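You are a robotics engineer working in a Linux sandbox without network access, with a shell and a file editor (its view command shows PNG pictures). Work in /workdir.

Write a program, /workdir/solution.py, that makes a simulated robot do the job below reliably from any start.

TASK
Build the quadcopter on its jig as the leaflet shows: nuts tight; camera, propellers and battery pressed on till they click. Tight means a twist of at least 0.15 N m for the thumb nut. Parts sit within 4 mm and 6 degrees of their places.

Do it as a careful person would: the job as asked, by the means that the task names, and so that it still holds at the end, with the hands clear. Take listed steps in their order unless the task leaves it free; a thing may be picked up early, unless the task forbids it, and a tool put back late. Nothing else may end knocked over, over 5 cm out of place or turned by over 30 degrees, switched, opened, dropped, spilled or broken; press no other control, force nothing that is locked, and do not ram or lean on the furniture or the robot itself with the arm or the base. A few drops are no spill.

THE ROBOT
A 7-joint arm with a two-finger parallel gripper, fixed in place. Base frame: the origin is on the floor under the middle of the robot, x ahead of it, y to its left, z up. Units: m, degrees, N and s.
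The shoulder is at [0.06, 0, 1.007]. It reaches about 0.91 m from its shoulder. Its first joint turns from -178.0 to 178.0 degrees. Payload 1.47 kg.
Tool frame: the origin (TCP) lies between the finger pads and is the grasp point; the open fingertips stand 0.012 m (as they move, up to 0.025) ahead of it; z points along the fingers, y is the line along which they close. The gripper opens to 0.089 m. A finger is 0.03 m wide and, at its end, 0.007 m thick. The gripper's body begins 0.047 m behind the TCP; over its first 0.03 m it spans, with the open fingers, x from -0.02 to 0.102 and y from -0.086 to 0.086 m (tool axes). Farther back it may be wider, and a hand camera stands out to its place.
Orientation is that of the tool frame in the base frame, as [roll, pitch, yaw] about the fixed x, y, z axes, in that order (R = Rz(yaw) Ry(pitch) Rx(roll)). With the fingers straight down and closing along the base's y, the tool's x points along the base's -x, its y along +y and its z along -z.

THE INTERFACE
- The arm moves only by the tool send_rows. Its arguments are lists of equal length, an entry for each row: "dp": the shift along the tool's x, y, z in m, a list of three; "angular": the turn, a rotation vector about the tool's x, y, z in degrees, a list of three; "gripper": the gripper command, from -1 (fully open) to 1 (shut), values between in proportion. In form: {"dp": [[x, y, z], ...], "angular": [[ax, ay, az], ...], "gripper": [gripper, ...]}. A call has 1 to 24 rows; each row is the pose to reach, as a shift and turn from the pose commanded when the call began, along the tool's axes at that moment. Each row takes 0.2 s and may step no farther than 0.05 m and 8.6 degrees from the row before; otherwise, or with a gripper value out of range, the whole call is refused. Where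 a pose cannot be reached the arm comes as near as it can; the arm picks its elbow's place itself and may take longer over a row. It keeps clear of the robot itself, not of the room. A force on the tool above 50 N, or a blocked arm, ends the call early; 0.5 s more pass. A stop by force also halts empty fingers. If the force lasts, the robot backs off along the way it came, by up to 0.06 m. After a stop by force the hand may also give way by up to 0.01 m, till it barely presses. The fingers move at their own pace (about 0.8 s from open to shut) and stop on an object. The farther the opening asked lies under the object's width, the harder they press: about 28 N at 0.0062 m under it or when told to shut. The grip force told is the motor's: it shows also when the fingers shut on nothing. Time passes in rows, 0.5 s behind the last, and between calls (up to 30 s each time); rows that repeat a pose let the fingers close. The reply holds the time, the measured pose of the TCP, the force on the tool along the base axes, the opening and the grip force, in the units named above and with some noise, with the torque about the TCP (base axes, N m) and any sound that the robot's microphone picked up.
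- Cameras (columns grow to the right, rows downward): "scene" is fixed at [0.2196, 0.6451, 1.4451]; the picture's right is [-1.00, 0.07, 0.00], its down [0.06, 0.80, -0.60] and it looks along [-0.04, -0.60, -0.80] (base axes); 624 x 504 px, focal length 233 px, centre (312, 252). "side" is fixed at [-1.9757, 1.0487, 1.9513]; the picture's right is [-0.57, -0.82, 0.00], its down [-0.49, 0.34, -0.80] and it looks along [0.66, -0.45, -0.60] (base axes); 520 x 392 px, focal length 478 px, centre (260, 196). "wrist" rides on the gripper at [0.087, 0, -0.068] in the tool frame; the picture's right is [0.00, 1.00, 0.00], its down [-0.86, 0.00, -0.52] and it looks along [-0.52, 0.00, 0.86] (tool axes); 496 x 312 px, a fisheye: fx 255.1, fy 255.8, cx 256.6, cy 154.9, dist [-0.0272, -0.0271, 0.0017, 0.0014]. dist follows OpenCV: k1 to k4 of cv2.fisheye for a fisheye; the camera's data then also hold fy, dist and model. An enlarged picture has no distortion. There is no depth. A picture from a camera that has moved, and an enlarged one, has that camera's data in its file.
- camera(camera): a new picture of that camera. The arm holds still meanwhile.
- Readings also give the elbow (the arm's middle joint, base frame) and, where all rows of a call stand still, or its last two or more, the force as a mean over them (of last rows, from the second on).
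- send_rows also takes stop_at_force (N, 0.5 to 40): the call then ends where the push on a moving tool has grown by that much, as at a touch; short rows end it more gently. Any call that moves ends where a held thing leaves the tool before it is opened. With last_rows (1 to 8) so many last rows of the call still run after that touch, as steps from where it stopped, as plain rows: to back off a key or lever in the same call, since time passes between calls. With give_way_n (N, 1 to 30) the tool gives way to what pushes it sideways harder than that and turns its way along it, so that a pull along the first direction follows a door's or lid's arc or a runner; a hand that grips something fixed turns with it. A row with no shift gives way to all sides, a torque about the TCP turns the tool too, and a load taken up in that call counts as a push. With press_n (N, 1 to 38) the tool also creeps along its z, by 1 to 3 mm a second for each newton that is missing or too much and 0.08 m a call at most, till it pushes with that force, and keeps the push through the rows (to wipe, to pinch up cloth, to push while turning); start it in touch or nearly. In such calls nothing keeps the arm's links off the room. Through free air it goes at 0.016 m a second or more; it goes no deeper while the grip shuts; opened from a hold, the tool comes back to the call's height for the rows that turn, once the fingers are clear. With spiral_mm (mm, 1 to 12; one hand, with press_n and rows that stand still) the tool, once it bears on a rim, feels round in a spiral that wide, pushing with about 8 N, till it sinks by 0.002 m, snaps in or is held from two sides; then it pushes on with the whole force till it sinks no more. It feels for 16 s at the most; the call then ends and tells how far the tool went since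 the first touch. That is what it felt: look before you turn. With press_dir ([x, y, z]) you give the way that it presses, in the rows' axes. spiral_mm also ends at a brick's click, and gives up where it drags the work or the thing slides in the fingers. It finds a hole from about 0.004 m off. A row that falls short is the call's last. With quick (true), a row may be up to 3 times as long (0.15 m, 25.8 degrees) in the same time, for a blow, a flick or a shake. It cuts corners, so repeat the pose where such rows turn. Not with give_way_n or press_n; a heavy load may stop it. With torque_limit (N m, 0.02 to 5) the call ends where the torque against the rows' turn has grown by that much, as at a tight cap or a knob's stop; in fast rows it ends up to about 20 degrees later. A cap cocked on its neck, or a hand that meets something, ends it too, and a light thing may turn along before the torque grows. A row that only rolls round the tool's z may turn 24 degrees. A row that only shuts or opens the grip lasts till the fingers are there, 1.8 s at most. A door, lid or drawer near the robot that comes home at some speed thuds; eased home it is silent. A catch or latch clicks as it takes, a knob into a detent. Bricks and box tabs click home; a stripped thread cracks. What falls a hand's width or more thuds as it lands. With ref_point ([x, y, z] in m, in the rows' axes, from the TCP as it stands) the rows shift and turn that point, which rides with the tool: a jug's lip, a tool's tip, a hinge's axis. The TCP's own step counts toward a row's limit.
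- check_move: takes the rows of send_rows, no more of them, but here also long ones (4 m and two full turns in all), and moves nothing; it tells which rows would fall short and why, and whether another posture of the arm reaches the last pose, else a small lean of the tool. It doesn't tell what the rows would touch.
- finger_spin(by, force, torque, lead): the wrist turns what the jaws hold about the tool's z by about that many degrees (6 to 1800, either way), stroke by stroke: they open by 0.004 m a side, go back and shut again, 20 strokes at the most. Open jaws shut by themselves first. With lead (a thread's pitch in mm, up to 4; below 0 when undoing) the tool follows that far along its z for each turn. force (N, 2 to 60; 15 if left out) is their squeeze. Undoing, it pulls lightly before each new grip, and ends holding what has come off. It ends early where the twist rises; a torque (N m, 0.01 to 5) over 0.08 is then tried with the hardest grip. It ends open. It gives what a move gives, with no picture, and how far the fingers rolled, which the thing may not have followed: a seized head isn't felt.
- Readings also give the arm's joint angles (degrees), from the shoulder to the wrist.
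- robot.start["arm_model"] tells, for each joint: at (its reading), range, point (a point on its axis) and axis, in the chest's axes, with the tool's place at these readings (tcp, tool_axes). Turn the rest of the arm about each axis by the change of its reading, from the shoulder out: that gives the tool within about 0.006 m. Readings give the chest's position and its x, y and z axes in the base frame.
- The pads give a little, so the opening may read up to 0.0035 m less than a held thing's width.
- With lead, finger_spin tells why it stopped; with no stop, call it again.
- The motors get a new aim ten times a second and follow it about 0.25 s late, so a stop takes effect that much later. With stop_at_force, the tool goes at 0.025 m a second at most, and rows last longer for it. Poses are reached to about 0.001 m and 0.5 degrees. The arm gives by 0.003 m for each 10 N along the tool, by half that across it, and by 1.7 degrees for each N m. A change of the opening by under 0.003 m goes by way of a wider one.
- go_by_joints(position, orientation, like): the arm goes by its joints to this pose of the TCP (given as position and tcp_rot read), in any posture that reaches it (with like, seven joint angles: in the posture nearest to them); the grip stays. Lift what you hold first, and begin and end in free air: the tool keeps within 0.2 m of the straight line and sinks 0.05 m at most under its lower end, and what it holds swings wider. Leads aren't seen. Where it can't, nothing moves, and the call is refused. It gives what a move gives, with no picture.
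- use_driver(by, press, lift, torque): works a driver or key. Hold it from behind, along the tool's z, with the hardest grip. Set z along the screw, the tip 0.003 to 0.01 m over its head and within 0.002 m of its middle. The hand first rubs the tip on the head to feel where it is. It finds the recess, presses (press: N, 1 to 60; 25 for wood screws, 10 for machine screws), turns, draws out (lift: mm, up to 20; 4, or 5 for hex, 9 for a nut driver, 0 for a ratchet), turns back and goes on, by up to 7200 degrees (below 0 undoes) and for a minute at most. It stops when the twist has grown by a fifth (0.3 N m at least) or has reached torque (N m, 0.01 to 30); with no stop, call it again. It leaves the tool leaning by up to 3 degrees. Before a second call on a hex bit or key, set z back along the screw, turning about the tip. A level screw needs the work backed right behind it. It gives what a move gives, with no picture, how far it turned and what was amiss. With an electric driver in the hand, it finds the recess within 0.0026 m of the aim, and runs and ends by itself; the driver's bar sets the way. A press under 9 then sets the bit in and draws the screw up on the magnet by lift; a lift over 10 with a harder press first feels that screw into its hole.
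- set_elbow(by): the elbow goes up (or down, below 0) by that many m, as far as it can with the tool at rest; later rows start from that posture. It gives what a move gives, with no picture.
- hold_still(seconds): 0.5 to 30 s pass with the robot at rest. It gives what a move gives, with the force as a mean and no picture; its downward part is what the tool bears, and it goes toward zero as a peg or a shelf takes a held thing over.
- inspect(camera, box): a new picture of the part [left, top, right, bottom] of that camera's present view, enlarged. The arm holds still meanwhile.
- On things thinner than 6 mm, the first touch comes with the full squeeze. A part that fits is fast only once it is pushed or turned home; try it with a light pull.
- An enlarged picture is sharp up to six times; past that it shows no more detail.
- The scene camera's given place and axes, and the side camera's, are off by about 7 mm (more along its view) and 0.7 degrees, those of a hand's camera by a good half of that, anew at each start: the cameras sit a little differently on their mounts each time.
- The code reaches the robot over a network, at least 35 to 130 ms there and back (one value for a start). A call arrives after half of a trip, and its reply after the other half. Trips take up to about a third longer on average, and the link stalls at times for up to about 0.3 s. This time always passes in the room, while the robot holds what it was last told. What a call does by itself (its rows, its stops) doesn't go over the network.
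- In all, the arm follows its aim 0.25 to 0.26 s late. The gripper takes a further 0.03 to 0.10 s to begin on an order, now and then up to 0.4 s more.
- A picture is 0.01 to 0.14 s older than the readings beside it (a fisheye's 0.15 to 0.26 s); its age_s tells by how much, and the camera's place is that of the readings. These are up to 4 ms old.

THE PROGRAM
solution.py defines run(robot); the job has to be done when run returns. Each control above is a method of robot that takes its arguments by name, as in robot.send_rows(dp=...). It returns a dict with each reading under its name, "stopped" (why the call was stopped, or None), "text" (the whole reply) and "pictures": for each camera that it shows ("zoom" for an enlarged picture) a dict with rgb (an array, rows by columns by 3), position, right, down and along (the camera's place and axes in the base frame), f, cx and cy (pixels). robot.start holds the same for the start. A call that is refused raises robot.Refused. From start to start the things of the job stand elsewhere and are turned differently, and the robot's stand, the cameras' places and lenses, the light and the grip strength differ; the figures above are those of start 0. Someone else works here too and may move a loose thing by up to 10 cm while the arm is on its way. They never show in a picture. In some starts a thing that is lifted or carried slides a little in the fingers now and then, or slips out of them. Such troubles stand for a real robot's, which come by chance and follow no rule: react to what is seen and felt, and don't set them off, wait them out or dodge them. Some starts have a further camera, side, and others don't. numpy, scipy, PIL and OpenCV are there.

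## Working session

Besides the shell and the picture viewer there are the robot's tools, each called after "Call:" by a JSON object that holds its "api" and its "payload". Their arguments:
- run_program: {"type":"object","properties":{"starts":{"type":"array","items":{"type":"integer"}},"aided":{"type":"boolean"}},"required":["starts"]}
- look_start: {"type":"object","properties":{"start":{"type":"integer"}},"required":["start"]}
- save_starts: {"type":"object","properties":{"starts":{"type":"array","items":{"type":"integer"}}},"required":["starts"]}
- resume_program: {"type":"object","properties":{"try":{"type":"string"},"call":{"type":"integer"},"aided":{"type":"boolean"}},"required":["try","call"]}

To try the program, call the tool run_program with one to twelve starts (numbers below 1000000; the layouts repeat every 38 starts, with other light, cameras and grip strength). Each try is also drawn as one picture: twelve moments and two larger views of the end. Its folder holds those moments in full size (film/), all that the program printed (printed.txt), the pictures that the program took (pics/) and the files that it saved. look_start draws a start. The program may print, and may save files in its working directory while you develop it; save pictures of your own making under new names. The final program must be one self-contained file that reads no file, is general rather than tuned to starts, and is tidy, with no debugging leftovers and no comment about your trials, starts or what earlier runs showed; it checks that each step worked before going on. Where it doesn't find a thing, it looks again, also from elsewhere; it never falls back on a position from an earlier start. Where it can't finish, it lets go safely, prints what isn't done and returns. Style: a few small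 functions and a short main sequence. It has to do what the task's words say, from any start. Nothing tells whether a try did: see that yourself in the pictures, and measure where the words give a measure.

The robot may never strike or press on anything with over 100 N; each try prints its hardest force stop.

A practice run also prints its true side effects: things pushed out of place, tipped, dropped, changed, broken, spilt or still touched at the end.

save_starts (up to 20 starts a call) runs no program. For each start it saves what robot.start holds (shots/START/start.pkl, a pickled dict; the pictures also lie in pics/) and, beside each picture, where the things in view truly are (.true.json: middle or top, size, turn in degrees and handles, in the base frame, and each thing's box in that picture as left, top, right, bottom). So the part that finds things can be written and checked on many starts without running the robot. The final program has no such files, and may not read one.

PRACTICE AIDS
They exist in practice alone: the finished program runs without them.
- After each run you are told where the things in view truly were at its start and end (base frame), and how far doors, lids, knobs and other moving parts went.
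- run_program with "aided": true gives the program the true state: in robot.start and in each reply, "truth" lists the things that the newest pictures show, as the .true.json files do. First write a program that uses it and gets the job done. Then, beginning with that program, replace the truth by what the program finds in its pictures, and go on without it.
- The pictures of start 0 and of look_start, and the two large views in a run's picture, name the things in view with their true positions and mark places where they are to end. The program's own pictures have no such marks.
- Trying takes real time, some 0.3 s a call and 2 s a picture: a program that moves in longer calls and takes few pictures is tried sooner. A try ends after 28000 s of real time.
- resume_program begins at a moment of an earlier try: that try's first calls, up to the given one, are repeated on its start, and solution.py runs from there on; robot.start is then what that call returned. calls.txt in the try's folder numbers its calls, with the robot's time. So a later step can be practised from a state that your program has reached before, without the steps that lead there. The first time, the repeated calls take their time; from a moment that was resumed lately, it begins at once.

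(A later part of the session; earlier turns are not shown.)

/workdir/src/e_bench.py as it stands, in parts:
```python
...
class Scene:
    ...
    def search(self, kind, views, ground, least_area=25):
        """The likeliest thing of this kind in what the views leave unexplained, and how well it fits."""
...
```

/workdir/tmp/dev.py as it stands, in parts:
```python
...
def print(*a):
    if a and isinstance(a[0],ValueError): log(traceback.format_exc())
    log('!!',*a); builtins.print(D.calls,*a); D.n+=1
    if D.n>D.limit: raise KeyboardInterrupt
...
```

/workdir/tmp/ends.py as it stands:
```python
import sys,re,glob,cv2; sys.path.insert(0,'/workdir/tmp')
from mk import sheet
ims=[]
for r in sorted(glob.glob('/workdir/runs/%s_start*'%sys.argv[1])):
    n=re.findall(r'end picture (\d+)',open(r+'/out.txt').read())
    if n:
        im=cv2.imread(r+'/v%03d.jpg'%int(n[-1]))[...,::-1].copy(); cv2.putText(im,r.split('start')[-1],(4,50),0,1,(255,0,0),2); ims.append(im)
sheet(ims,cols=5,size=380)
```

```bash
cd /workdir && cat src/f_grips.py && cat tmp/t7.py tmp/t9.py && cat tmp/ed.py
```

```text
# ---------------------------------------------------------------- choosing a grip

PITCHES = (0, *[s * p for p in (6, 12, 20, 28, 36, 45, 55, 68, 80, 90, 112, 126, 132, 145) for s in SIGNS])
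ROLLS = (0, -7, 7, -15, 15, -25, 25)
PLAY = 4.0

# The tool's pose and the faces' in the part's frame, those faces, the part's goal, and how far above it the fingers let go.
Grip = namedtuple("Grip", "G frame faces goal drop merit")


def hand_gap(room, poses, width):
    """How far the hand stays over the room, with its fingers shut on this width or opened a little wider."""
    points = np.vstack([finger_points(width), finger_points(width + 2 * PLAY)])
    return np.minimum(room.near.gap(poses, points), room.wide.gap(poses, BODY_POINTS) - 4)


def ease(poses):
    """What it costs the arm to take these tool poses; infinite where it cannot."""
    fine, stretch, roll = posture(poses)
    cost = np.maximum(stretch - 600, 0) / 100 + np.maximum(np.abs(roll) - 150, 0) / 100 + tilt_of(poses @ FLIP) / 120
    return np.where(fine & (np.abs(roll) < 169) & (poses[..., 2, 2] < -0.4), cost, np.inf)


def hold_on(faces, local):
    """How firmly the pads hold two faces, for tool poses in their frame; far below zero if they miss."""
    x, z = np.meshgrid(np.linspace(-0.5, 0.5, int(faces.length / 2) + 2) * faces.length,
                       np.linspace(-0.5, 0.5, int(faces.height / 1.5) + 2) * faces.height)
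    merits = []
    for side in SIGNS:
        spots = carry(inv(local), np.column_stack([x.ravel(), np.full(x.size, side * faces.width / 2), z.ravel()]))
        inside = np.minimum(tip_reach(faces.width) - spots[..., 2], 15 - np.abs(spots[..., 0]))
        bite, area = inside.max(1), np.clip(inside - 0.5, 0, 1).mean(1) * faces.length * faces.height
        merits.append(np.where(bite > 1.9, 0.5 * np.log(np.clip(bite, 1, 7)) + 0.1 * np.log(np.clip(area, 1, 40)), -9))
    return np.minimum(*merits)


@functools.cache
def grip_table(kind, faces):
    """Tool poses on two faces, as deep as the part's own shape allows: the faces' frames, the poses in them, merits."""
    sides = (0, -5, 5, -9, 9, -12.5, 12.5) if faces.length < 10 else (0,)
    heading, pitch, roll, side = np.array(list(itertools.product(faces.headings, PITCHES, ROLLS, sides)), float).T
    frames = pose(faces.middle, np.outer(heading, UP)) @ pose(turn=(faces.tip, 0, 0))
    depth = min(faces.height / 2 + faces.past, 11) - tip_reach(faces.width)
    local = (FLIP @ pose(turn=np.outer(pitch, (0, 1, 0))) @ pose(turn=np.outer(roll, (1, 0, 0)))
             @ pose(np.outer(side, (1, 0, 0)) + UP * depth))
    back = np.zeros(len(local), np.float32)
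    for chunk in np.array_split(np.arange(len(local)), len(local) // 500 + 1):
        x, y, z = np.moveaxis(carry(inv(frames[chunk] @ local[chunk]), kind.shape.skin), -1, 0)
        slack = 0.8 + np.abs(np.sin(np.radians(roll[chunk, None]))) * faces.height / 2
        fingers = (np.abs(x) < 17) & (np.abs(y) > faces.width / 2 + slack) & (np.abs(y) < faces.width / 2 + PLAY + 13)
        limits = np.where(fingers, tip_reach(faces.width) + 1, np.where((np.abs(x) < 26) & (np.abs(y) < 64), -43, -70))
        back[chunk] = np.maximum((limits - z).max(1), 0)
    local = local @ pose(-np.outer(back, UP))
    merit = faces.merit - np.abs(pitch) / 100 - np.abs(roll) / 30 - np.abs(side) / 30
    usable = hold_on(faces, local) > 0
    return frames[usable], local[usable], merit[usable]


def backed_off(local, tools, room, width, spare=0.0):
    """The grips drawn back along the fingers till the hand is free of the room, and the gaps that are left."""
    for _ in range(2):
        back = np.clip(-hand_gap(room, tools, width) - spare, 0, 30) / -tools[:, 2, 2]
        local, tools = local @ pose(-np.outer(back, UP)), tools @ pose(-np.outer(back, UP))
    return local, hand_gap(room, tools, width)


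def suits(step, G):
    """Which tool poses, in the part's frame, can do this step: level ones, in line with what has to be pushed."""
    spot, within = step.near
    upright = G[..., 2, 2] < {"screw": -0.999, "click": -0.92, None: -0.5}[step.fix]
    return upright & (np.abs(G[..., 2, 1]) < 0.01) & (np.linalg.norm(carry(G, (0, 0, 20))[..., :2] - (spot, 0), axis=-1) < within)


def best_grip_on(faces, thing, goals, costs, room, step):
    """The best grip on these faces that takes the thing to one of the goals."""
    frames, local, merit = grip_table(thing.kind, faces)
    merit = merit - ease(thing.T @ frames @ local) + RANDOM.random(len(merit)) * 0.2 * max(thing.tries - 1, 0)
    keep, most = np.flatnonzero(np.isfinite(merit) & (step is None or suits(step, frames @ local))), step.drop if step else 1
    keep = keep[np.argsort(-merit[keep])[:3000]]
    if not len(keep):
        return None
    frames, local, merit = frames[keep], local[keep], merit[keep]
    local, gap = backed_off(local, thing.T @ frames @ local, room, faces.width)
    hold = np.where(gap > -0.5, hold_on(faces, local), -9)
    keep = np.flatnonzero(hold > 0)
    pairs = (merit + hold)[keep, None] - costs - ease(goals @ (frames @ local)[keep, None])
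    order = np.argsort(-pairs.ravel())[:min(np.isfinite(pairs).sum(), 6000)]
    for start in range(0, len(order), 600):
        k, goal = np.unravel_index(order[start:start + 600], pairs.shape)
        rest, k = pairs[k, goal] - hold[keep[k]], keep[k]
        final, gap = backed_off(local[k], goals[goal] @ frames[k] @ local[k], room, faces.width, most)
        drop, firm = np.maximum(-gap, 0), hold_on(faces, final)
        tools = thing.T @ frames[k] @ final
        free = np.min([hand_gap(room, tools @ at(z=-back), faces.width) for back in (0, 8, 20)], 0) > -0.5
        total = np.where(free & (drop < most + 0.5) & (firm > 0), rest + firm - drop / 25, -np.inf)
        best = np.argmax(total)
        if np.isfinite(total[best]):
            frame = frames[k[best]]
            return Grip(frame @ final[best], frame, faces, goals[goal[best]], min(drop[best], most), total[best])
    return None


def best_grip(thing, goals, costs, room, step=None):
    grips = [best_grip_on(faces, thing, goals, costs, room, step) for faces in thing.kind.faces]
    return max(filter(None, grips), key=lambda grip: grip.merit, default=None)


def ways_to_lie(thing):
    """Sets of poses over the origin in which the thing may be let go, the best set first: upright, on a side that
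    brings it nearer to upright, stood up so that it topples onto its underside, or as it lies. The steady ones may
    also have a lean from which the thing rights itself."""
    kind, tilt = thing.kind, tilt_of(thing.T)
    leans = pose(turn=[*[(s * kind.rights * share, 0, 0) for s in SIGNS for share in (0.6, 1)],
                       *[(0, s * min(kind.rights, 15), 0) for s in SIGNS]])
    steady = [np.eye(4), *[R for R in kind.rests if 60 < tilt_of(R) < tilt - 30], thing.T]
    sets = [ways for rest in steady for ways in (rest[None], leans @ rest)]
    if tilt > 130:
        sets.insert(-2, pose(turn=[(0, s * angle, 0) for angle in (66, 75) for s in SIGNS]))
    for ways in sets:
        lowest = carry(ways, kind.shape.corners)[..., 2].min(1)
        yield shifted(ways, -carry(ways, kind.shape.middle) * [1, 1, 0] - np.outer(lowest, UP))


def parking_places(thing, scene, ways, count=24):
    """Poses for the thing to lie in these ways on free places within easy reach, and what each costs."""
    relief, others = scene.relief(thing), scene.bare.with_things([t for t in scene.loose() if t is not thing])
    high, low = relief.widened(13), Relief(relief.frame, cv2.erode(relief.heights, np.ones((11, 11))))
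    taken = Relief(relief.frame, others.widened(13).heights + scene.no_parking.heights + scene.clear.widened(25).heights
                   + (high.heights > 8.5) + (low.heights < -1))
    spots, _ = grid_points(relief.frame, GRID[1], 12)
    reach = np.linalg.norm((spots - SHOULDER)[:, :2], axis=1)
    spots = spots[(reach > 300) & (reach < 640) & (np.abs(carry(inv(scene.jig.T), spots)[:, 1]) < 380)
                  & (taken.under(spots) < scene.table + 0.5)]
    poses = (pose(spots)[:, None] @ pose(turn=np.outer(np.arange(0, 360, 30), UP))).reshape(-1, 4, 4)
    points = carry(poses, carry(ways[0], thing.shape.skin[::max(len(thing.shape.skin) // 60, 1)]) * [1, 1, 0])
    free = taken.under(points).max(1) < scene.table + 0.5
    poses, points = poses[free], points[free]
    poses[:, 2, 3] = relief.under(points).max(1)
    costs = (np.abs(np.linalg.norm(poses[:, :3, 3] - thing.middle, axis=1) - 150 * (thing.parked > 1)) / 1000
             + RANDOM.random(len(poses)) * 0.1 + np.maximum(scene.table + 125 - scene.elbow_room.under(poses[:, :3, 3]), 0) / 70
             + np.maximum(scene.table + 85 + min(tilt_of(ways[0]), 75) - scene.inland.under(poses[:, :3, 3]), 0) / 60
             + np.abs(np.linalg.norm((poses[:, :3, 3] - SHOULDER)[:, :2], axis=1) - 470) / 1000
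             + 0.3 * (relief.widened(24).under(points).max(1) > poses[:, 2, 3] + 7)
             + (high.under(points).max(1) - low.under(points).min(1) > 1))
    best = np.argsort(costs)[:count]
    return (poses[best, None] @ ways).reshape(-1, 4, 4), (costs[best, None] + tilt_of(ways) / 35).ravel()


def parking_grip(thing, scene, *without):
    """The best grip that takes the thing to a parking place, were these other things not there."""
    room = scene.room(thing, *without)
    grips = (best_grip(thing, *parking_places(thing, scene, ways), room) for ways in ways_to_lie(thing))
    return next(filter(None, grips), None)


def best_shove(thing, scene, count=6000):
    """A pose beside the thing for the shut fingers, and their way from there that shoves it over free ground, at best
    toward easier reach and through its middle; None without one."""
    room, crowded, tips = scene.room(thing), scene.room(), finger_points(0)
    ways = pose(turn=np.outer(RANDOM.uniform(0, 360, count), UP))[:, :3, 0]
    aims = thing.middle + (thing.skin - thing.middle)[RANDOM.integers(len(thing.skin), size=count)] * RANDOM.random((count, 1))
    starts = aims - ways * RANDOM.uniform(18, 70, (count, 1))
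    tools = pointing_down(RANDOM.uniform(0, 360, count), RANDOM.uniform(0, 56, (count, 1)) * unit(np.cross(starts - SHOULDER, UP)))
    tools = shifted(tools, starts - tools[:, :3, 2] * tip_reach(0))
    costs = (ease(tools) + ease(shifted(tools, 66 * ways)) + np.abs(np.cross(aims - thing.middle, ways)[:, 2]) / 15
             + np.abs(np.linalg.norm((thing.middle + 50 * ways - SHOULDER)[:, :2], axis=1) - 470) / 50)
    for k in np.argsort(costs)[:np.isfinite(costs).sum()]:
        steps = np.outer(range(0, 67, 11), ways[k])
        if (room.near.gap(pose(steps[2:]) @ thing.T, thing.shape.skin).min() < -2.5
                or scene.clear.under(thing.middle + steps[-1]) > scene.table + 1):
            continue
        path = pose(steps) @ tools[k]
        path = shifted(path, (1.2 - room.near.gap(path, tips).min()) * UP)
        if (crowded.near.gap(path[2], tips) < -1.2 and hand_gap(crowded, path[0], 0) > -1
                and hand_gap(room, path, 0).min() > -1 and np.isfinite(ease(path)).all()):
            return path[0], steps[-1]
    return None
import sys,glob,re; sys.path.insert(0,'/workdir/tmp')
from lib import *
rows=[]
for f in sorted(glob.glob('runs/02[0-9]*/out.txt')):
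    J={}
    for l in open(f):
        m=re.match(r'\s*(\d+) .* j((?:-?\d+,){6}-?\d+) ',l)
        if m: J[int(m[1])]=np.array(m[2].split(','),float)
    if not J: continue
    A=np.array(list(J.values()))
    print(f[5:-8],'j1 %4.0f %4.0f|j2 %4.0f %4.0f|j3 %4.0f %4.0f|j4 %4.0f %4.0f|j5 %4.0f %4.0f|j6 %4.0f %4.0f'%tuple(np.column_stack([A.min(0),A.max(0)])[:6].ravel()),'n(j6<15)',(A[:,5]<15).sum(),'unfolds',open(f).read().count('UNFOLD'))
    for p in sorted(glob.glob(f[:-7]+'p*.pkl')):
        d=pickle.load(open(p,'rb')); j=J.get(d['call']-1)
        if j is not None: 
            fine,st,roll=posture(d['tool']); T=d['tool']; fl=T[:3,3]-246.8*T[:3,2]-SHOULDER
            rows.append([*j,fine,st,roll,np.hypot(*fl[:2]),fl[2],tilt_of(T@FLIP)])
R=np.array(rows); np.save('tmp/j.npy',R); print(len(R))
for lo,hi in ((150,200),(200,230),(230,260),(260,290),(290,320),(320,400),(400,700)):
    k=(R[:,8]>lo)&(R[:,8]<=hi)
    if k.any(): print(lo,hi,k.sum(),'j4 max',R[k,3].max(),'j6 pct',np.percentile(R[k,5],[0,5,50]),'|j3| pct',np.percentile(abs(R[k,2]),[50,95,100]))
print(R[np.argsort(R[:,8])[:24]].round())
import sys,glob,re; sys.path.insert(0,'/workdir/tmp')
from lib import *
cv2.setNumThreads(1); kind=KINDS[sys.argv[2]]; out=[]
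for run in sorted(glob.glob('runs/02[0135]*'))[int(sys.argv[1])::2]:
    r=run[5:]
    if not os.path.exists(run+'/stateC.pkl'): continue
    sc=state(r,'C'); call=sc.st['call']; old=sc.loose(kind); sc.things=[t for t in sc.things if t not in old]
    if not old: continue
    true=carry(sc.jig.T,(-26,-37,10)) if r=='025_start79' and kind is CAMERA else old[0].middle
    ids=[i for i in range(3,40) if os.path.exists(f'{run}/p{i:03d}.pkl') and pk(r,i)['call']<=call]; m=pk(r,ids[-1])['mount']
    vs=[view(r,i) for i in [i for i in ids if np.abs(pk(r,i)['mount']-m).max()<1e-6][2:]]
    t0=time.time(); res=[sc.search(kind,vs,sc.ground()) for _ in range(3)]
    out.append('%s %s %s %.1fs'%(r,carry(inv(sc.jig.T),true)[:2].round(),' '.join('%s%.2f'%('' if t and np.linalg.norm((t.middle-true)[:2])<10 else 'X',f) for t,f in res),(time.time()-t0)/3))
print('\n'.join(out))
def sub(p,a,b):
    p='/workdir/src/'+p+'.py' if '/' not in p else p
    s=open(p).read(); assert s.count(a)==1,(p,s.count(a),a); open(p,'w').write(s.replace(a,b))
def func(p,name,new):
    """replace a def (top-level or method) by new text"""
    import ast
    p='/workdir/src/'+p+'.py'; s=open(p).read(); L=s.split('\n')
    n=[n for n in ast.walk(ast.parse(s)) if isinstance(n,(ast.FunctionDef,ast.ClassDef)) and n.name==name]; assert len(n)==1,(name,len(n)); n=n[0]
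    a=min([n.lineno]+[d.lineno for d in n.decorator_list])-1
    L[a:n.end_lineno]=new.strip('\n').split('\n') if new.strip() else []
    open(p,'w').write('\n'.join(L))
```

```bash
cd /workdir && grep -n "def key_pixels" -A22 src/d_vision.py && python tmp/ends.py 025; awk '{print}' runs/025_start90/out.txt | grep -n -E "j-?[0-9]+," | awk -F' j' '{print $1 " j" $2}' | cut -c1-170 | awk 'NR>0' | python -c "
import sys,re
prev=None
L=[l.rstrip() for l in sys.stdin]
for i,l in enumerate(L):
    m=re.search(r'j((?:-?\d+,){6}-?\d+)',l)
    if m:
        j=list(map(int,m[1].split(',')))
        if j[3]>160: 
            print('\n'.join(L[max(i-3,0):i+12])); break
"
```

```text
257:def key_pixels(kind, planes, radius):
258-    """The pixels in patches of the kind's key colour, with large patches thinned out to what suits its radius in pixels.
259-    White is so common that it counts only near black."""
260-    def patches(colour, least, size):
261-        return cv2.morphologyEx((planes[COLOURS.index(colour)] > least).astype(np.uint8), cv2.MORPH_OPEN, np.ones((size, size)))
262-
263-    mask = patches(kind.key, 140, 2)
264-    if kind.key == "white":
265-        mask &= cv2.distanceTransform(1 - patches("black", 180, 3), cv2.DIST_L2, 3) < radius
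266-    _, labels, stats, _ = cv2.connectedComponentsWithStats(mask)
267-    return np.argwhere(mask * RANDOM.random(mask.shape) > np.maximum(1 - 2 * radius ** 2 / stats[labels, 4], 0))[:, ::-1]
5:   6   10.8   . send_rows 9 {} z955.7 j-6,-30,-2,153,3,37,-10 F [0.4, 0.2, -0.8] M [-0.04, 0.0, 0.02] o89.0 g0
6:   8   14.9   . send_rows 17 {} z852.6 j5,-3,-3,142,-18,44,-74 F [0.1, -0.4, -0.5] M [-0.02, 0.03, -0.01] o89.0 g0
7:  10   17.6   . send_rows 10 {} z849.2 j-2,5,-11,131,12,53,-141 F [0.7, -0.5, -0.2] M [0.01, 0.0, 0.01] o89.0 g0
8:  12   20.3   . send_rows 10 {} z883.2 j-1,-34,4,168,-17,30,-134 F [0.4, -0.6, -0.5] M [-0.01, -0.02, 0.06] o89.0 g0
9:  14   25.4   . send_rows 22 {} z835.0 j-11,-13,3,162,32,15,-53 F [-0.3, 0.3, 0.9] M [0.0, -0.02, -0.01] o89.0 g0
10:  15   26.1   . send_rows 1 {} z833.9 j-11,-13,3,162,33,15,-53 F [1.0, 0.0, 0.0] M [-0.02, 0.01, -0.01] o89.0 g0
11:  17   28.8   . send_rows 10 {} z855.5 j-16,20,12,109,-6,72,-2 F [0.2, -0.3, 0.6] M [-0.06, -0.02, 0.02] o89.0 g0
12:  19   31.7   . send_rows 11 {} z836.2 j-20,-14,16,163,-20,14,45 F [0.2, -0.3, 0.8] M [0.02, -0.02, -0.01] o89.0 g0
13:  21   36.9   . send_rows 22 {} z883.0 j-28,-34,14,167,34,33,123 F [-0.2, 0.5, 0.3] M [0.0, -0.01, 0.02] o89.0 g0
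14:  22   37.7   . send_rows 1 {} z883.0 j-28,-34,14,167,34,33,124 F [0.2, -0.1, -1.0] M [0.02, 0.03, 0.02] o89.0 g0
15:  24   40.4   . send_rows 10 {} z848.6 j-37,6,36,131,-15,53,144 F [0.0, -0.1, -0.3] M [0.03, 0.01, 0.02] o89.0 g0
16:  26   43.0   . send_rows 10 {} z854.7 j-45,-4,28,142,20,44,74 F [0.2, 0.4, -0.2] M [-0.02, 0.01, 0.02] o89.0 g0
18:  28   48.5   . send_rows 19 {} z1074.1 j-2,-53,32,144,16,58,19 F [1.3, 0.4, 0.2] M [0.02, -0.01, -0.01] o89.0 g0
19:  29   49.8   . set_elbow 0 {'by': 0.3} z1074.4 j27,-44,11,144,-10,57,41 F [0.5, 0.4, -0.6] M [0.01, -0.03, -0.02] o89.0 g0  out of reach, approached as far as the arm
20:  30   50.9   . send_rows 3 {} z1078.0 j27,-45,11,144,-10,58,40 F [-0.4, -0.2, -0.1] M [0.02, -0.02, -0.02] o89.0 g0
```

View /workdir/tmp/a.png

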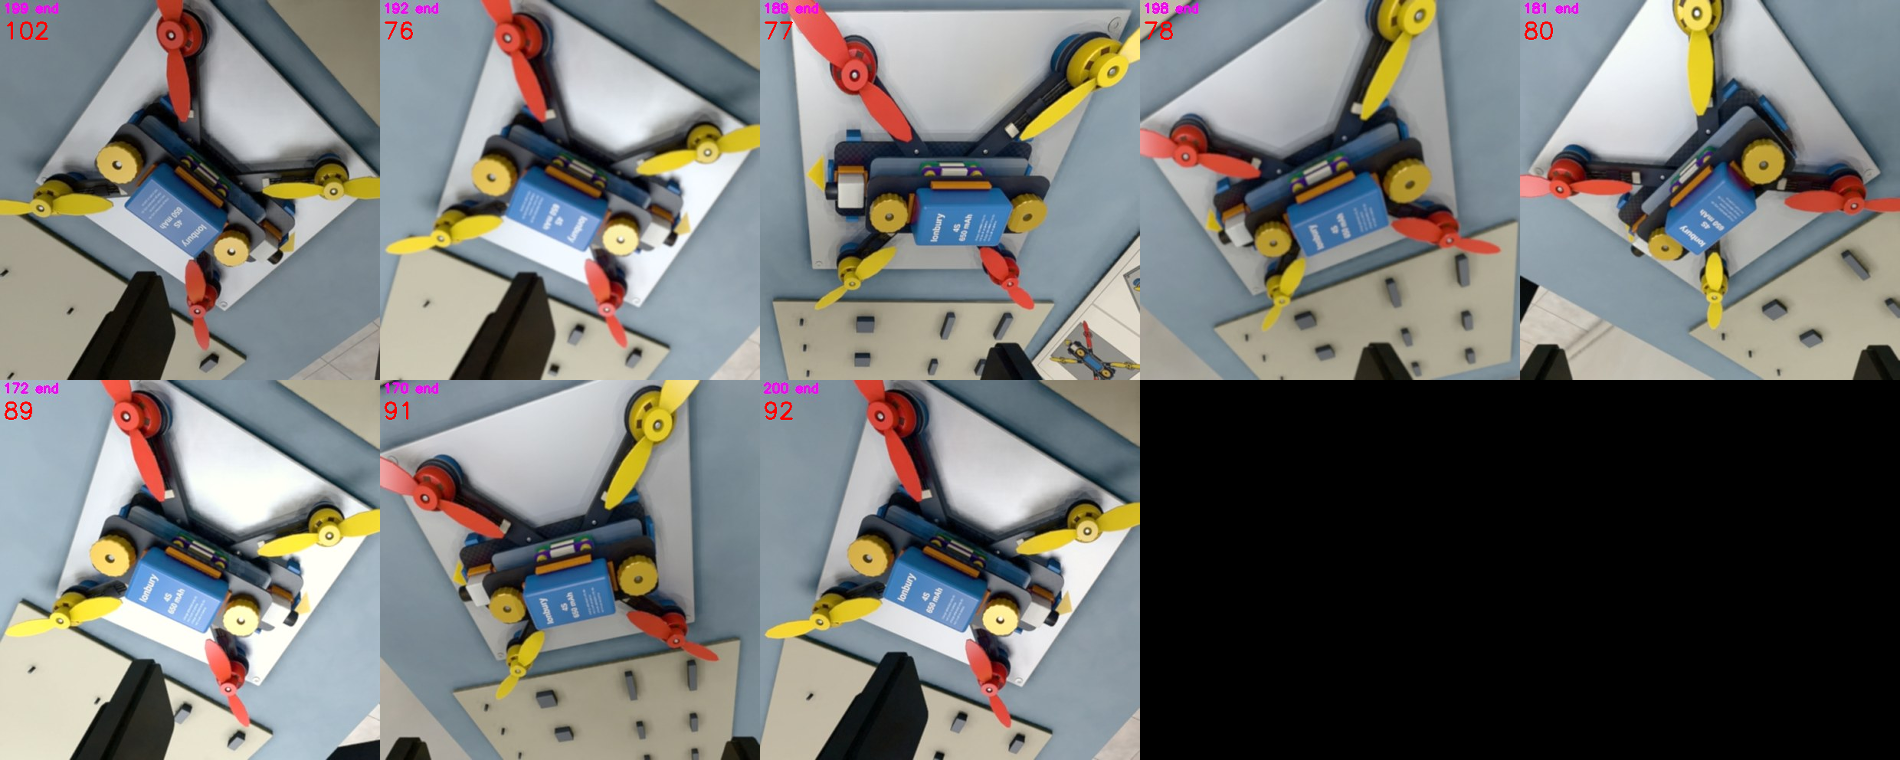

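```bash
cd /workdir && python tmp/t7.py 2>&1 | tail -70; grep -E "j-?[0-9]+," runs/025_start90/out.txt | python -c "
import sys,re
L=[l.rstrip() for l in sys.stdin]
for i,l in enumerate(L):
    m=re.search(r'j((?:-?\d+,){6}-?\d+)',l)
    j=list(map(int,m[1].split(',')))
    if j[5]<0: 
        print('\n'.join(x[:100] for x in L[max(i-5,0):i+25])); break
"
```

```text
024_start26 j1   25  103|j2  -39   80|j3  -26   51|j4   43  156|j5 -102   40|j6    5   92 n(j6<15) 4 unfolds 1
024_start49 j1  -24   98|j2  -38   77|j3  -39   70|j4   46  149|j5 -100   78|j6   13   99 n(j6<15) 2 unfolds 1
024_start64 j1   -1  137|j2  -42   84|j3  -50   59|j4   42  156|j5  -85  102|j6   -3  113 n(j6<15) 21 unfolds 1
025_start102 j1  -10  132|j2  -37   79|j3  -57   69|j4   39  175|j5  -96   84|j6  -17   89 n(j6<15) 10 unfolds 1
025_start76 j1  -57  119|j2  -48   71|j3  -47   81|j4   43  172|j5  -56   95|j6    2   89 n(j6<15) 2 unfolds 1
025_start77 j1  -24  161|j2  -50   61|j3  -92   68|j4   51  172|j5  -80   79|j6   14   92 n(j6<15) 1 unfolds 2
025_start78 j1  -45   84|j2  -45   69|j3  -22   70|j4   42  175|j5  -63   75|j6   13   93 n(j6<15) 4 unfolds 1
025_start79 j1   -7   89|j2  -65   60|j3  -17   50|j4   62  170|j5  -45   37|j6   19   89 n(j6<15) 0 unfolds 1
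025_start80 j1  -91   46|j2  -68   63|j3  -73   70|j4   56  177|j5  -72   68|j6   14   92 n(j6<15) 1 unfolds 1
025_start89 j1  -57  118|j2  -45   61|j3  -75   91|j4   53  175|j5  -94   50|j6   12   95 n(j6<15) 2 unfolds 1
025_start90 j1  -48  136|j2  -73   87|j3 -148   36|j4   25  178|j5 -176   67|j6  -95   91 n(j6<15) 91 unfolds 2
025_start91 j1 -169   72|j2  -51   64|j3  -31  156|j4   44  177|j5  -69   59|j6    6   89 n(j6<15) 3 unfolds 2
025_start92 j1  -10  114|j2  -33   68|j3  -56   68|j4   43  170|j5  -56   59|j6   13   97 n(j6<15) 3 unfolds 1
1954
150 200 26 j4 max 178.0 j6 pct [-31.  -30.5  22. ] |j3| pct [ 15.5  121.75 124.  ]
200 230 33 j4 max 170.0 j6 pct [-50. -50.  28.] |j3| pct [ 14.  106.6 147. ]
230 260 61 j4 max 163.0 j6 pct [-95.  14.  30.] |j3| pct [ 13.  42. 139.]
260 290 81 j4 max 158.0 j6 pct [-92.  16.  35.] |j3| pct [15. 47. 99.]
290 320 139 j4 max 152.0 j6 pct [-39.   16.9  28. ] |j3| pct [ 16.   53.3 102. ]
320 400 487 j4 max 148.0 j6 pct [-83.  17.  36.] |j3| pct [ 19.  56. 123.]
400 700 1126 j4 max 132.0 j6 pct [-92.  26.  53.] |j3| pct [ 18.  47. 156.]
[[  32.  -42.  -96.  164. -149.   -5.   65.    0.  150. -134.  164.   -6.   44.]
 [ 106.   41. -122.  156. -135.  -29.  174.    1.  153.   78.  203.   67.   28.]
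 [  -8.  -32.  -24.  176.  -24.   34. -125.    1.  153. -140.  225.   37.    2.]
 [ 105.   43. -121.  156. -132.  -31.  171.    1.  154.   78.  204.   68.   28.]
 [ 105.   43. -121.  156. -133.  -31.  172.    1.  155.   79.  205.   67.   28.]
 [  25.  -38.    0.  177.   26.   26.  -58.    1.  155.  -61.  214.   67.   20.]
 [  13.  -38. -106.  171. -104.   -8.    8.    1.  160. -133.  181.   -4.   44.]
 [   8.  -37.   21.  178.  -28.   30.   94.    1.  161.  108.  218.   41.   28.]
 [  22.  -50.   19.  176.    7.   45. -135.    1.  163. -120.  211.   97.   12.]
 [  38.  -32.    1.  175.    9.   17.  -15.    1.  166.  -18.  229.   74.   20.]
 [  37.  -31.    1.  175.  -23.   18.   43.    1.  170.   50.  229.   65.   20.]
 [  -1.  -41.  -11.  174.  -12.   52.  163.    1.  171.  156.  227.   74.    4.]
 [  22.  -31.   15.  175.  -40.   22.   87.    1.  174.   98.  224.   45.   28.]
 [  -4.  -19.    1.  173.   64.   51. -146.    1.  175. -146.  223.  -24.   44.]
 [  15.  -36.   -9.  172.  -28.   28.   45.    1.  179.   41.  233.   93.   20.]
 [ -33.  -38.   -1.  171.   15.   45.   90.    1.  185.   88.  240.   84.   12.]
 [  56.  -24.  -16.  170.  -20.   14.   14.    1.  187.   -1.  253.   70.   20.]
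 [  41.  -28.   19.  172.   -2.   17.   31.    1.  187.   51.  246.   70.   20.]
 [ 102.   16. -124.  142. -159.  -28.  173.    1.  187.   29.  245.   90.   20.]
 [  64.  -28.  -37.  172.  -24.   15.  -10.    1.  188.  -50.  246.   62.   20.]
 [  -6.  -32.   -3.  171.    5.   22.  -13.    1.  188.  -17.  245.   95.   20.]
 [ -10.  -40.  -18.  169.  -31.   49.  -94.    1.  189. -104.  239.   98.   12.]
 [  46.  -65.    7.  170.   -4.   49.   23.    1.  191.   31.  177.  188.   28.]
 [  35.  -71.   12.  170.   -7.   58.   44.    1.  192.   57.  169.  186.   28.]]
 288  485.6   . send_rows 3 {} z804.1 j21,-2,-22,151,-1,32,-131 F [0.2, -0.3, 0.1] M [-0.01, 0.03, 0
 289  486.5   . send_rows 2 {} z822.5 j20,-6,-22,150,-3,35,-129 F [-0.1, 0.4, 0.2] M [0.03, -0.01, 0
 290  487.4   . send_rows 1 {} z837.5 j20,-8,-22,149,-4,38,-129 F [-0.1, -0.4, 1.2] M [-0.01, -0.03,
 291  490.3   . send_rows 9 {} z865.9 j16,-4,-30,139,19,56,-131 F [0.9, -0.8, -1.1] M [0.02, -0.04, 
 293  496.5   . send_rows 18 {} z824.0 j20,-56,-105,176,-104,12,2 F [-0.8, -0.6, -0.1] M [0.0, -0.02
 294  498.3   . set_elbow 0 {'by': 0.3} z824.2 j32,-41,-96,164,-148,-5,66 F [0.9, 0.3, -0.3] M [0.0,
 295  499.4   . send_rows 3 {} z824.2 j32,-42,-96,164,-149,-5,65 F [-1.0, 0.3, -1.3] M [0.0, 0.0, 0.
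 297  504.7   . send_rows 22 {} z828.1 j91,-25,-123,132,-156,-24,-50 F [0.8, 0.4, 0.3] M [-0.08, 0.0
 298  509.6   . send_rows 22 {} z832.0 j132,-45,-146,88,-176,-52,-174 F [0.6, 0.1, 0.0] M [0.0, -0.0
 299  510.4   . send_rows 20 {} z833.2 j132,-45,-146,87,-176,-52,-174 F [0.4, -0.4, 1.3] M [0.03, 0.
 300  511.4   . send_rows 11 {} z834.5 j133,-44,-147,87,-176,-52,-174 F [0.2, -0.6, 0.9] M [0.01, 0.
 301  512.4   . send_rows 11 {} z836.0 j134,-43,-147,87,-176,-52,-174 F [-0.3, -0.3, 0.5] M [-0.03, 
 302  513.4   . send_rows 11 {} z836.7 j135,-43,-148,87,-176,-52,-174 F [0.3, -0.8, 0.2] M [-0.01, -
 303  514.5   . send_rows 11 {} z837.8 j135,-43,-148,87,-176,-52,-174 F [-1.1, -1.1, -0.3] M [-0.02,
 304  515.5   . send_rows 11 {} z838.2 j135,-43,-147,87,-176,-52,-174 F [-0.4, 0.1, 0.1] M [0.02, -0
 305  516.5   . send_rows 11 {} z839.0 j135,-43,-147,87,-176,-52,-174 F [0.7, -0.4, -0.1] M [-0.01, 
 306  517.7   . send_rows 3 {} z950.1 j136,-36,-146,78,-174,-66,-170 F [0.0, -0.1, -0.3] M [0.05, -0
 307  519.1   . send_rows 4 {} z1073.3 j122,-8,-141,96,-160,-76,-176 F [-0.9, 0.7, 0.8] M [0.01, -0.
 308  525.9   . go_by_joi 0  z1070.6 j-6,-19,-1,119,-0,80,0 F [0.0, 0.2, 0.3] M [-0.01, -0.01, 0.0] 
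 309  527.0   . send_rows 3 {} z1070.7 j-6,-18,-1,118,-0,80,0 F [0.4, 0.0, -0.1] M [0.0, -0.01, -0.0
 310  529.5   . send_rows 10 {} z860.3 j-4,14,-1,119,2,43,-21 F [-0.2, 0.1, -1.0] M [-0.01, 0.0, -0.
 312  532.9   . send_rows 13 {} z860.9 j-2,15,4,117,-16,53,-64 F [-0.5, 0.1, 0.6] M [0.02, 0.0, 0.0]
 314  539.3   . send_rows 22 {} z822.8 j10,25,-13,110,8,45,68 F [-0.3, 0.7, 0.2] M [0.02, -0.01, 0.0
 315  540.5   . send_rows 3 {} z796.9 j10,28,-13,110,8,42,67 F [0.6, -0.4, -0.6] M [0.01, -0.02, 0.0
 317  541.8   . send_rows 3 {'stop_at_force': 5} z789.4 j10,29,-12,110,9,41,67 F [-0.2, -0.1, -1.0] 
 318  543.0   . send_rows 3 {'stop_at_force': 5} z779.9 j10,30,-12,110,9,40,67 F [0.0, 0.4, 0.7] M [
 319  545.5   . send_rows 10 {'stop_at_force': 3} z765.4 j9,31,-12,111,10,38,67 F [-0.6, -0.2, 1.5] 
 320  546.8   . send_rows 2 {} z765.3 j9,31,-12,111,10,38,67 F [-0.8, -0.9, 2.6] M [-0.01, 0.06, 0.0
 321  548.2   . send_rows 4 {} z776.7 j9,30,-12,111,9,39,67 F [-0.2, -0.7, 0.4] M [0.01, -0.03, 0.01
 322  551.2   . send_rows 12 {} z800.6 j11,0,-24,148,1,32,116 F [-0.8, 0.5, 0.2] M [-0.01, 0.01, -0.
```

```bash
cd /workdir && cat tmp/fake.py; cat tmp/dev.py
```

```text
"""kinematic smoke test of the job logic, with vision stubbed"""
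import sys,pickle,random; sys.path.insert(0,'/workdir/tmp')
from lib import *
random.seed(int(sys.argv[2])); P=float(sys.argv[3])
class Fake:
    class Refused(Exception): pass
    def __init__(s):
        s.start=start(0); s.T=shifted(pointing_down(0),(420,0,1000)); s.o=89; s.n=0; s.t=0; s.j1=0; s.w=0; s.total=0
    def reply(s,stopped=None,text=''):
        s.n+=1; r=posture(s.T)[2]; s.w=s.w+wrap(r-s.w)
        return {'position':s.T[:3,3]/1000,'tcp_rot':Rotation.from_matrix(s.T[:3,:3]).as_euler('xyz',degrees=True),'opening':s.o/1000,'grip_force':25,'ft_force':[0,0,3.0*(random.random()<.1)],'moment':[0,0,0],
          'joint angles':[170 if random.random()<.01 else 0,0,0,0,0,0,s.w],'text':text,'stopped':stopped,'elbow':[.06,0,1.3]}
    def send_rows(s,dp,angular,gripper,**k):
        assert 1<=len(dp)<=24,len(dp); A=s.T; prev=np.eye(4); s.t+=.5+.2*len(dp); stop=None
        for d,a in zip(dp,angular):
            R=pose(np.array(d)*1000,a); lim=24 if not np.any(d) and not np.any(a[:2]) else 8.6
            assert distance(R,prev)<=50 and angle_between(R,prev)<=lim,(distance(R,prev),angle_between(R,prev)); prev=R; s.T=A@R; s.w=s.w+wrap(posture(s.T)[2]-s.w)
            if 'stop_at_force' in k and random.random()<P/5: stop='touch'; break
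            if k.get('torque_limit',0)>.205 and random.random()<.3: stop='torque'; break
        s.o=max((1-gripper[-1])/2*89,WIDTH[0] if gripper[-1]==1 else 0)
        return s.reply(stop,'heard: snap' if k.get('stop_at_force',0)>8 and random.random()<.4 else '')
    def go_by_joints(s,position,orientation,like): s.T=pose(np.array(position)*1000,Rotation.from_euler('xyz',orientation,degrees=True).as_rotvec(degrees=True)); s.w=posture(s.T)[2]; return s.reply()
    def set_elbow(s,by): return s.reply()
WIDTH=[0]
_pick=Hands.pick
def pick(s,t,g,v): WIDTH[0]=g.faces.width; print('pick',t.kind.name,gs(g)); return _pick(s,t,g,v)
Hands.pick=pick
class V: 
    def __init__(s,T): s.eye=(T@HAND_CAMERA)[:3,3]
Eyes.snap=lambda s,*a,**k:V(s.arm.T)
def survey(s): s.scene=state(sys.argv[1]); s.arm.note(s.arm.robot.reply()); return True
Eyes.survey=survey; Scene.update=lambda *a,**k:None; Scene.confirm=lambda *a:random.random()>P; Scene.seated=lambda *a:random.random()>P
Eyes.study=lambda s,t:s.two_looks(t.middle,t.shape.radius+42)
Hands.measure_held=lambda s:0
r=Fake(); run(r); print('calls',r.n,'time',r.t)
# ---- development logging
import sys,pickle,time,base64,zlib,traceback,resource,builtins
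np.set_printoptions(precision=2,suppress=True,linewidth=200)
KINDS={k.name:k for k in [JIG,*CARDS,*SEARCH_ORDER]}
class D: stept=0; patience=750; calls=0; t=0; pics=0; log=None; job=None; truth=None; sheet=[]; n=0; limit=16; t0=time.time(); views=[]
def log(*a): builtins.print('%4d %6.1f'%(D.calls,D.t),*a,file=D.log,flush=True)
def print(*a):
    if a and isinstance(a[0],ValueError): log(traceback.format_exc())
    log('!!',*a); builtins.print(D.calls,*a); D.n+=1
    if D.n>D.limit: raise KeyboardInterrupt
class Spy:
    def __init__(s,r): s.r=r; s.start=r.start; s.Refused=r.Refused
    def __getattr__(s,name):
        def f(**k):
            try: r=getattr(s.r,name)(**k)
            except Exception as e: log('REFUSED',name,e); raise
            D.calls+=1; D.t=r.get('time_s',D.t); o={a:b for a,b in k.items() if a not in('dp','angular','gripper','press_dir')}
            if D.stept and D.t-D.stept>D.patience: log('TOO LONG'); raise KeyboardInterrupt
            if r.get('truth'): D.truth=r['truth']
            if name in('inspect','camera'): D.pics+=1; return r
            extra=[l for l in r['text'].splitlines() if not re.match(r'(time_s|position|tcp_rot|ft_force|moment|opening|grip_force|joint angles|elbow|chest|joints allow|mean force)',l)]
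            log('  .',name[:9],len(k.get('dp',())),o if name!='go_by_joints' else '','z%.1f'%(r['position'][2]*1000),'j'+','.join('%.0f'%a for a in r['joint angles']),'F',r['ft_force'],'M',r['moment'],'o%.1f'%(r['opening']*1000),'g%.0f'%r['grip_force'],'STOP '+r['stopped'].replace('the force on the tool changed by as much as was asked','touch').replace("; the commanded pose now lies on the row's line, as far along as the tool got",'').replace('stopped in ','')[:110] if r['stopped'] else '',' | '.join(e for e in extra if not e.startswith('stopped in'))[:300])
            return r
        return f
def ps(T): return '%s %s'%(T[:3,3].round(2),turn_of(T).round(1))
def over(v,items,label):
    im=(255*(v.rgb/255.)**.7).astype(np.uint8)
    for sh,T in items:
        k,out,ci,co=sh.outline(carry(inv(T),v.eye))
        for u in v.project(sh.points[k],T)[::2]:
            if abs(u).max()<5000: cv2.circle(im,(int(u[0]*16),int(u[1]*16)),10,(0,255,0),-1,cv2.LINE_AA,4)
    cv2.putText(im,'%d %s'%(v.index,label),(4,16),0,.55,(255,0,255),2); cv2.imwrite('v%03d.jpg'%v.index,im[...,::-1],[1,88])
def safe(f,*a):
    try: return f and f(*a)
    except Exception: log('DEVBUG',traceback.format_exc()[-300:])
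def wrapm(cls,name,after=None,before=None):
    f=getattr(cls,name)
    def g(s,*a,**k):
        b=safe(before,s,*a); r=f(s,*a,**k); safe(after,s,r,b,*a)
        return r
    setattr(cls,name,g)
def things_of(sc): return [(t.kind.name,t.T.copy(),t.loose,t.parked) for t in sc.things]
def _pic(s,r,b,*a): D.last=r
wrapm(Arm,'picture',_pic)
def _snap(s,v,b,*a,**k):
    v.index=D.pics; D.view=v; p=dict(D.last); p['rgb']=cv2.imencode('.png',p['rgb'])[1]
    h=D.job.hands
    pickle.dump(dict(picture=p,gains=v.gains,T=v.T,mount=s.arm.mount,tool=s.arm.T,opening=s.arm.opening,things=things_of(s.scene) if s.scene else [],held=(h.thing.kind.name,h.held) if h.thing else None,call=D.calls),open('p%03d.pkl'%v.index,'wb'))
wrapm(Eyes,'snap',_snap)
def tru(t):
    tr=D.truth['things'] if isinstance(D.truth,dict) else D.truth
    if not tr: return ''
    x=min(tr,key=lambda x:np.linalg.norm(np.array(x['centre'])*1000-t.middle)); d=np.array(x['centre'])*1000-t.middle
    return 'TRUE d%s t%s y%.0f'%(d.round(1),x.get('tilt'),(x['yaw']-bearing(t.T[:3,0])+45)%90-45) if np.linalg.norm(d)<20 else ''
def desc(t): return '%s fit%.2f at%s t%.0f %s'%(t.kind.name,getattr(t,'fit',0),carry(inv(D.job.scene.jig.T),t.middle).round(),tilt_of(t.T),tru(t))
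def _upd(s,r,b,views,*a,**k):
    for v in views: over(v,[(t.shape,t.T) for t in s.things if t.kind not in CARDS and v.shows(t.skin).any()],'update')
    now=set(s.things)
    for t in now-set(b): log('   + found',desc(t))
    for t in set(b)-now: log('   - lost',desc(t))
wrapm(Scene,'update',_upd,lambda s,*a,**k:list(s.things))
wrapm(Eyes,'find',lambda s,r,b,*a:log('find',desc(r[0]),[v.index for v in r[1]]))
wrapm(Eyes,'calibrate',lambda s,r,b,*a:(log('calibrated',ps(inv(HAND_CAMERA)@s.arm.mount),ps(s.scene.jig.T)),[over(v,[(JIG.shape,s.scene.jig.T)],'cal') for v in r]))
wrapm(Scene,'confirm',lambda s,r,b,t,vs,v:(log('confirm',r,v.index,ps(inv(b)@t.T)),over(v,[(t.shape,t.T)],'confirm')),lambda s,t,*a:t.T.copy())
def gs(g):
    h,l=heading_and_lean(g.G); pl=(pose(turn=(0,0,-h))@pose(l))[:3,3]
    return 'w%.0f m%.2f drop%.1f pitch%.0f roll%.0f tip%s'%(g.faces.width,g.merit,g.drop,pl[1],pl[0],carry(g.G,(0,0,tip_reach(g.faces.width))).round(1))
wrapm(Hands,'pick',None,lambda s,t,g,*a:log('pick',t.kind.name,gs(g),'to',carry(inv(s.scene.jig.T),g.goal[:3,3]).round()))
def heldinfo(s,b):
    P=s.grip.frame[:3,3]; o=''
    for T,f in s.fits: H=inv(s.arm.T)@T; o+=' | %.2f d%s r%s'%(f,(carry(H,P)-carry(b,P)).round(1),turn_of(H@inv(b)).round(1))
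    return o+' '+tru(Thing(s.thing.kind,s.part))
wrapm(Hands,'measure_held',lambda s,r,b,*a:(log('held',D.view.index,'%.2f'%r,heldinfo(s,b)),over(D.view,[(s.thing.shape,s.arm.T@s.held)],'held')),lambda s,*a:s.held.copy())
wrapm(Hands,'insert',lambda s,r,b,goal,*a:log('inserted',ps(inv(goal)@s.arm.T@s.held)))
wrapm(Hands,'feel_to',lambda s,r,b,*a:log('   left %.1f'%r))
def save(job,name):
    sc=job.scene
    pickle.dump(dict(call=D.calls,things=things_of(sc),gains=job.eyes.gains,mount=job.arm.mount,frame=sc.backdrop.frame,
      heights=sc.backdrop.heights.astype(np.int16),clear=sc.clear.heights.astype(np.int16),grip=job.arm.grip),open(name,'wb'))
D.seen=set()
def _do(s):
    n=min(set(range(len(STEPS)))-set(s.built))
    if n not in D.seen: D.seen.add(n); D.stept=D.t; log('==== STEP',n,STEPS[n].kind.name,'real %.0f cpu %.0f mem %.0f'%(time.time()-D.t0,time.process_time(),resource.getrusage(0).ru_maxrss/1e3)); save(s,'state%02d.pkl'%n)
def _done(s,r,b):
    if not r: return
    n,t=list(s.built.items())[-1]; step=STEPS[n]; log('BUILT',t.kind.name,min((ps(inv(s.seat(step)@W)@t.T) for W in sorted(t.kind.twins,key=lambda W:np.abs(s.seat(step)@W-t.T).sum())[:1])),tru(t))
wrapm(Job,'advance',_done,_do)
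wrapm(Job,'check_frame',lambda s,r,b:log('frame',sorted(s.built)))
wrapm(Hands,'turn_nut',lambda s,r,b,by,*a:log('turned %.0f of %.0f'%(r,by),a,'M %.2f'%s.arm.twist))
wrapm(Hands,'tighten',lambda s,r,b,*a:log('TIGHT',r),lambda s,*a:setattr(D,'stept',D.t))
wrapm(Hands,'shove',None,lambda s,t,a,w:log('SHOVE',desc(t),w,heading_and_lean(a)))
wrapm(Hands,'rub',lambda s,r,b,*a:log('rub',a,(s.arm.T-b)[:3,3].round(1)),lambda s,*a:s.arm.T)
wrapm(Hands,'lower',lambda s,r,b,goal,step:log('lowered',r,'%.1f'%s.height_over(goal)))
wrapm(Arm,'unfold',lambda s,r,b,*a:log('UNFOLD',b,s.reply['joint angles']),lambda s,*a:s.reply['joint angles'])
def _final(s):
    if not s.scene or s.hands.thing or len(s.built)<14: return
    try:
        for k in (12,13):
            t=s.built[k]; vs=s.eyes.two_looks(t.middle,40); log('final nut',ps(inv(s.seat(STEPS[k]))@shifted(s.seat(STEPS[k]),(refine(t.shape,t.T,vs,FREE,s.scene.around(t))[0]-s.seat(STEPS[k]))[:3,3])),tru(t))
        for v in s.eyes.two_looks(carry(s.scene.jig.T,(0,0,30)),135): over(v,[],'end'); log('end picture',v.index)
    except Trouble as e: log(e)
wrapm(Job,'withdraw',None,_final)
wrapm(Eyes,'survey',lambda s,r,b:(log('==== CLEAR',[desc(t) for t in s.scene.in_the_way()],'missing',[k.name for k in SEARCH_ORDER if s.scene.missing(k)]),save(D.job,'stateC.pkl')))
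wrapm(Scene,'seated',lambda s,r,b,t,v,*a:(log('check',t.kind.name,r,'%.2f %.2f'%s.check[1:],ps(inv(b)@s.check[0]),D.view.index,tru(t)),[over(w,[(t.shape,s.check[0])],'seat') for w in v]),lambda s,t,*a:t.T.copy())
wrapm(Hands,'set_down',lambda s,r,b,*a:log('parked',desc(s.scene.things[-1])))
def _init(s,r,b,*a): D.job=s
wrapm(Job,'__init__',_init)
_run=run
def run(robot):
    D.log=open('out.txt','w'); robot=Spy(robot); D.truth=robot.start.get('truth')
    try: _run(robot)
    except (Exception,KeyboardInterrupt): log(traceback.format_exc()); builtins.print(traceback.format_exc()[-120:])
    log('END real %.0f cpu %.0f'%(time.time()-D.t0,time.process_time()))
```

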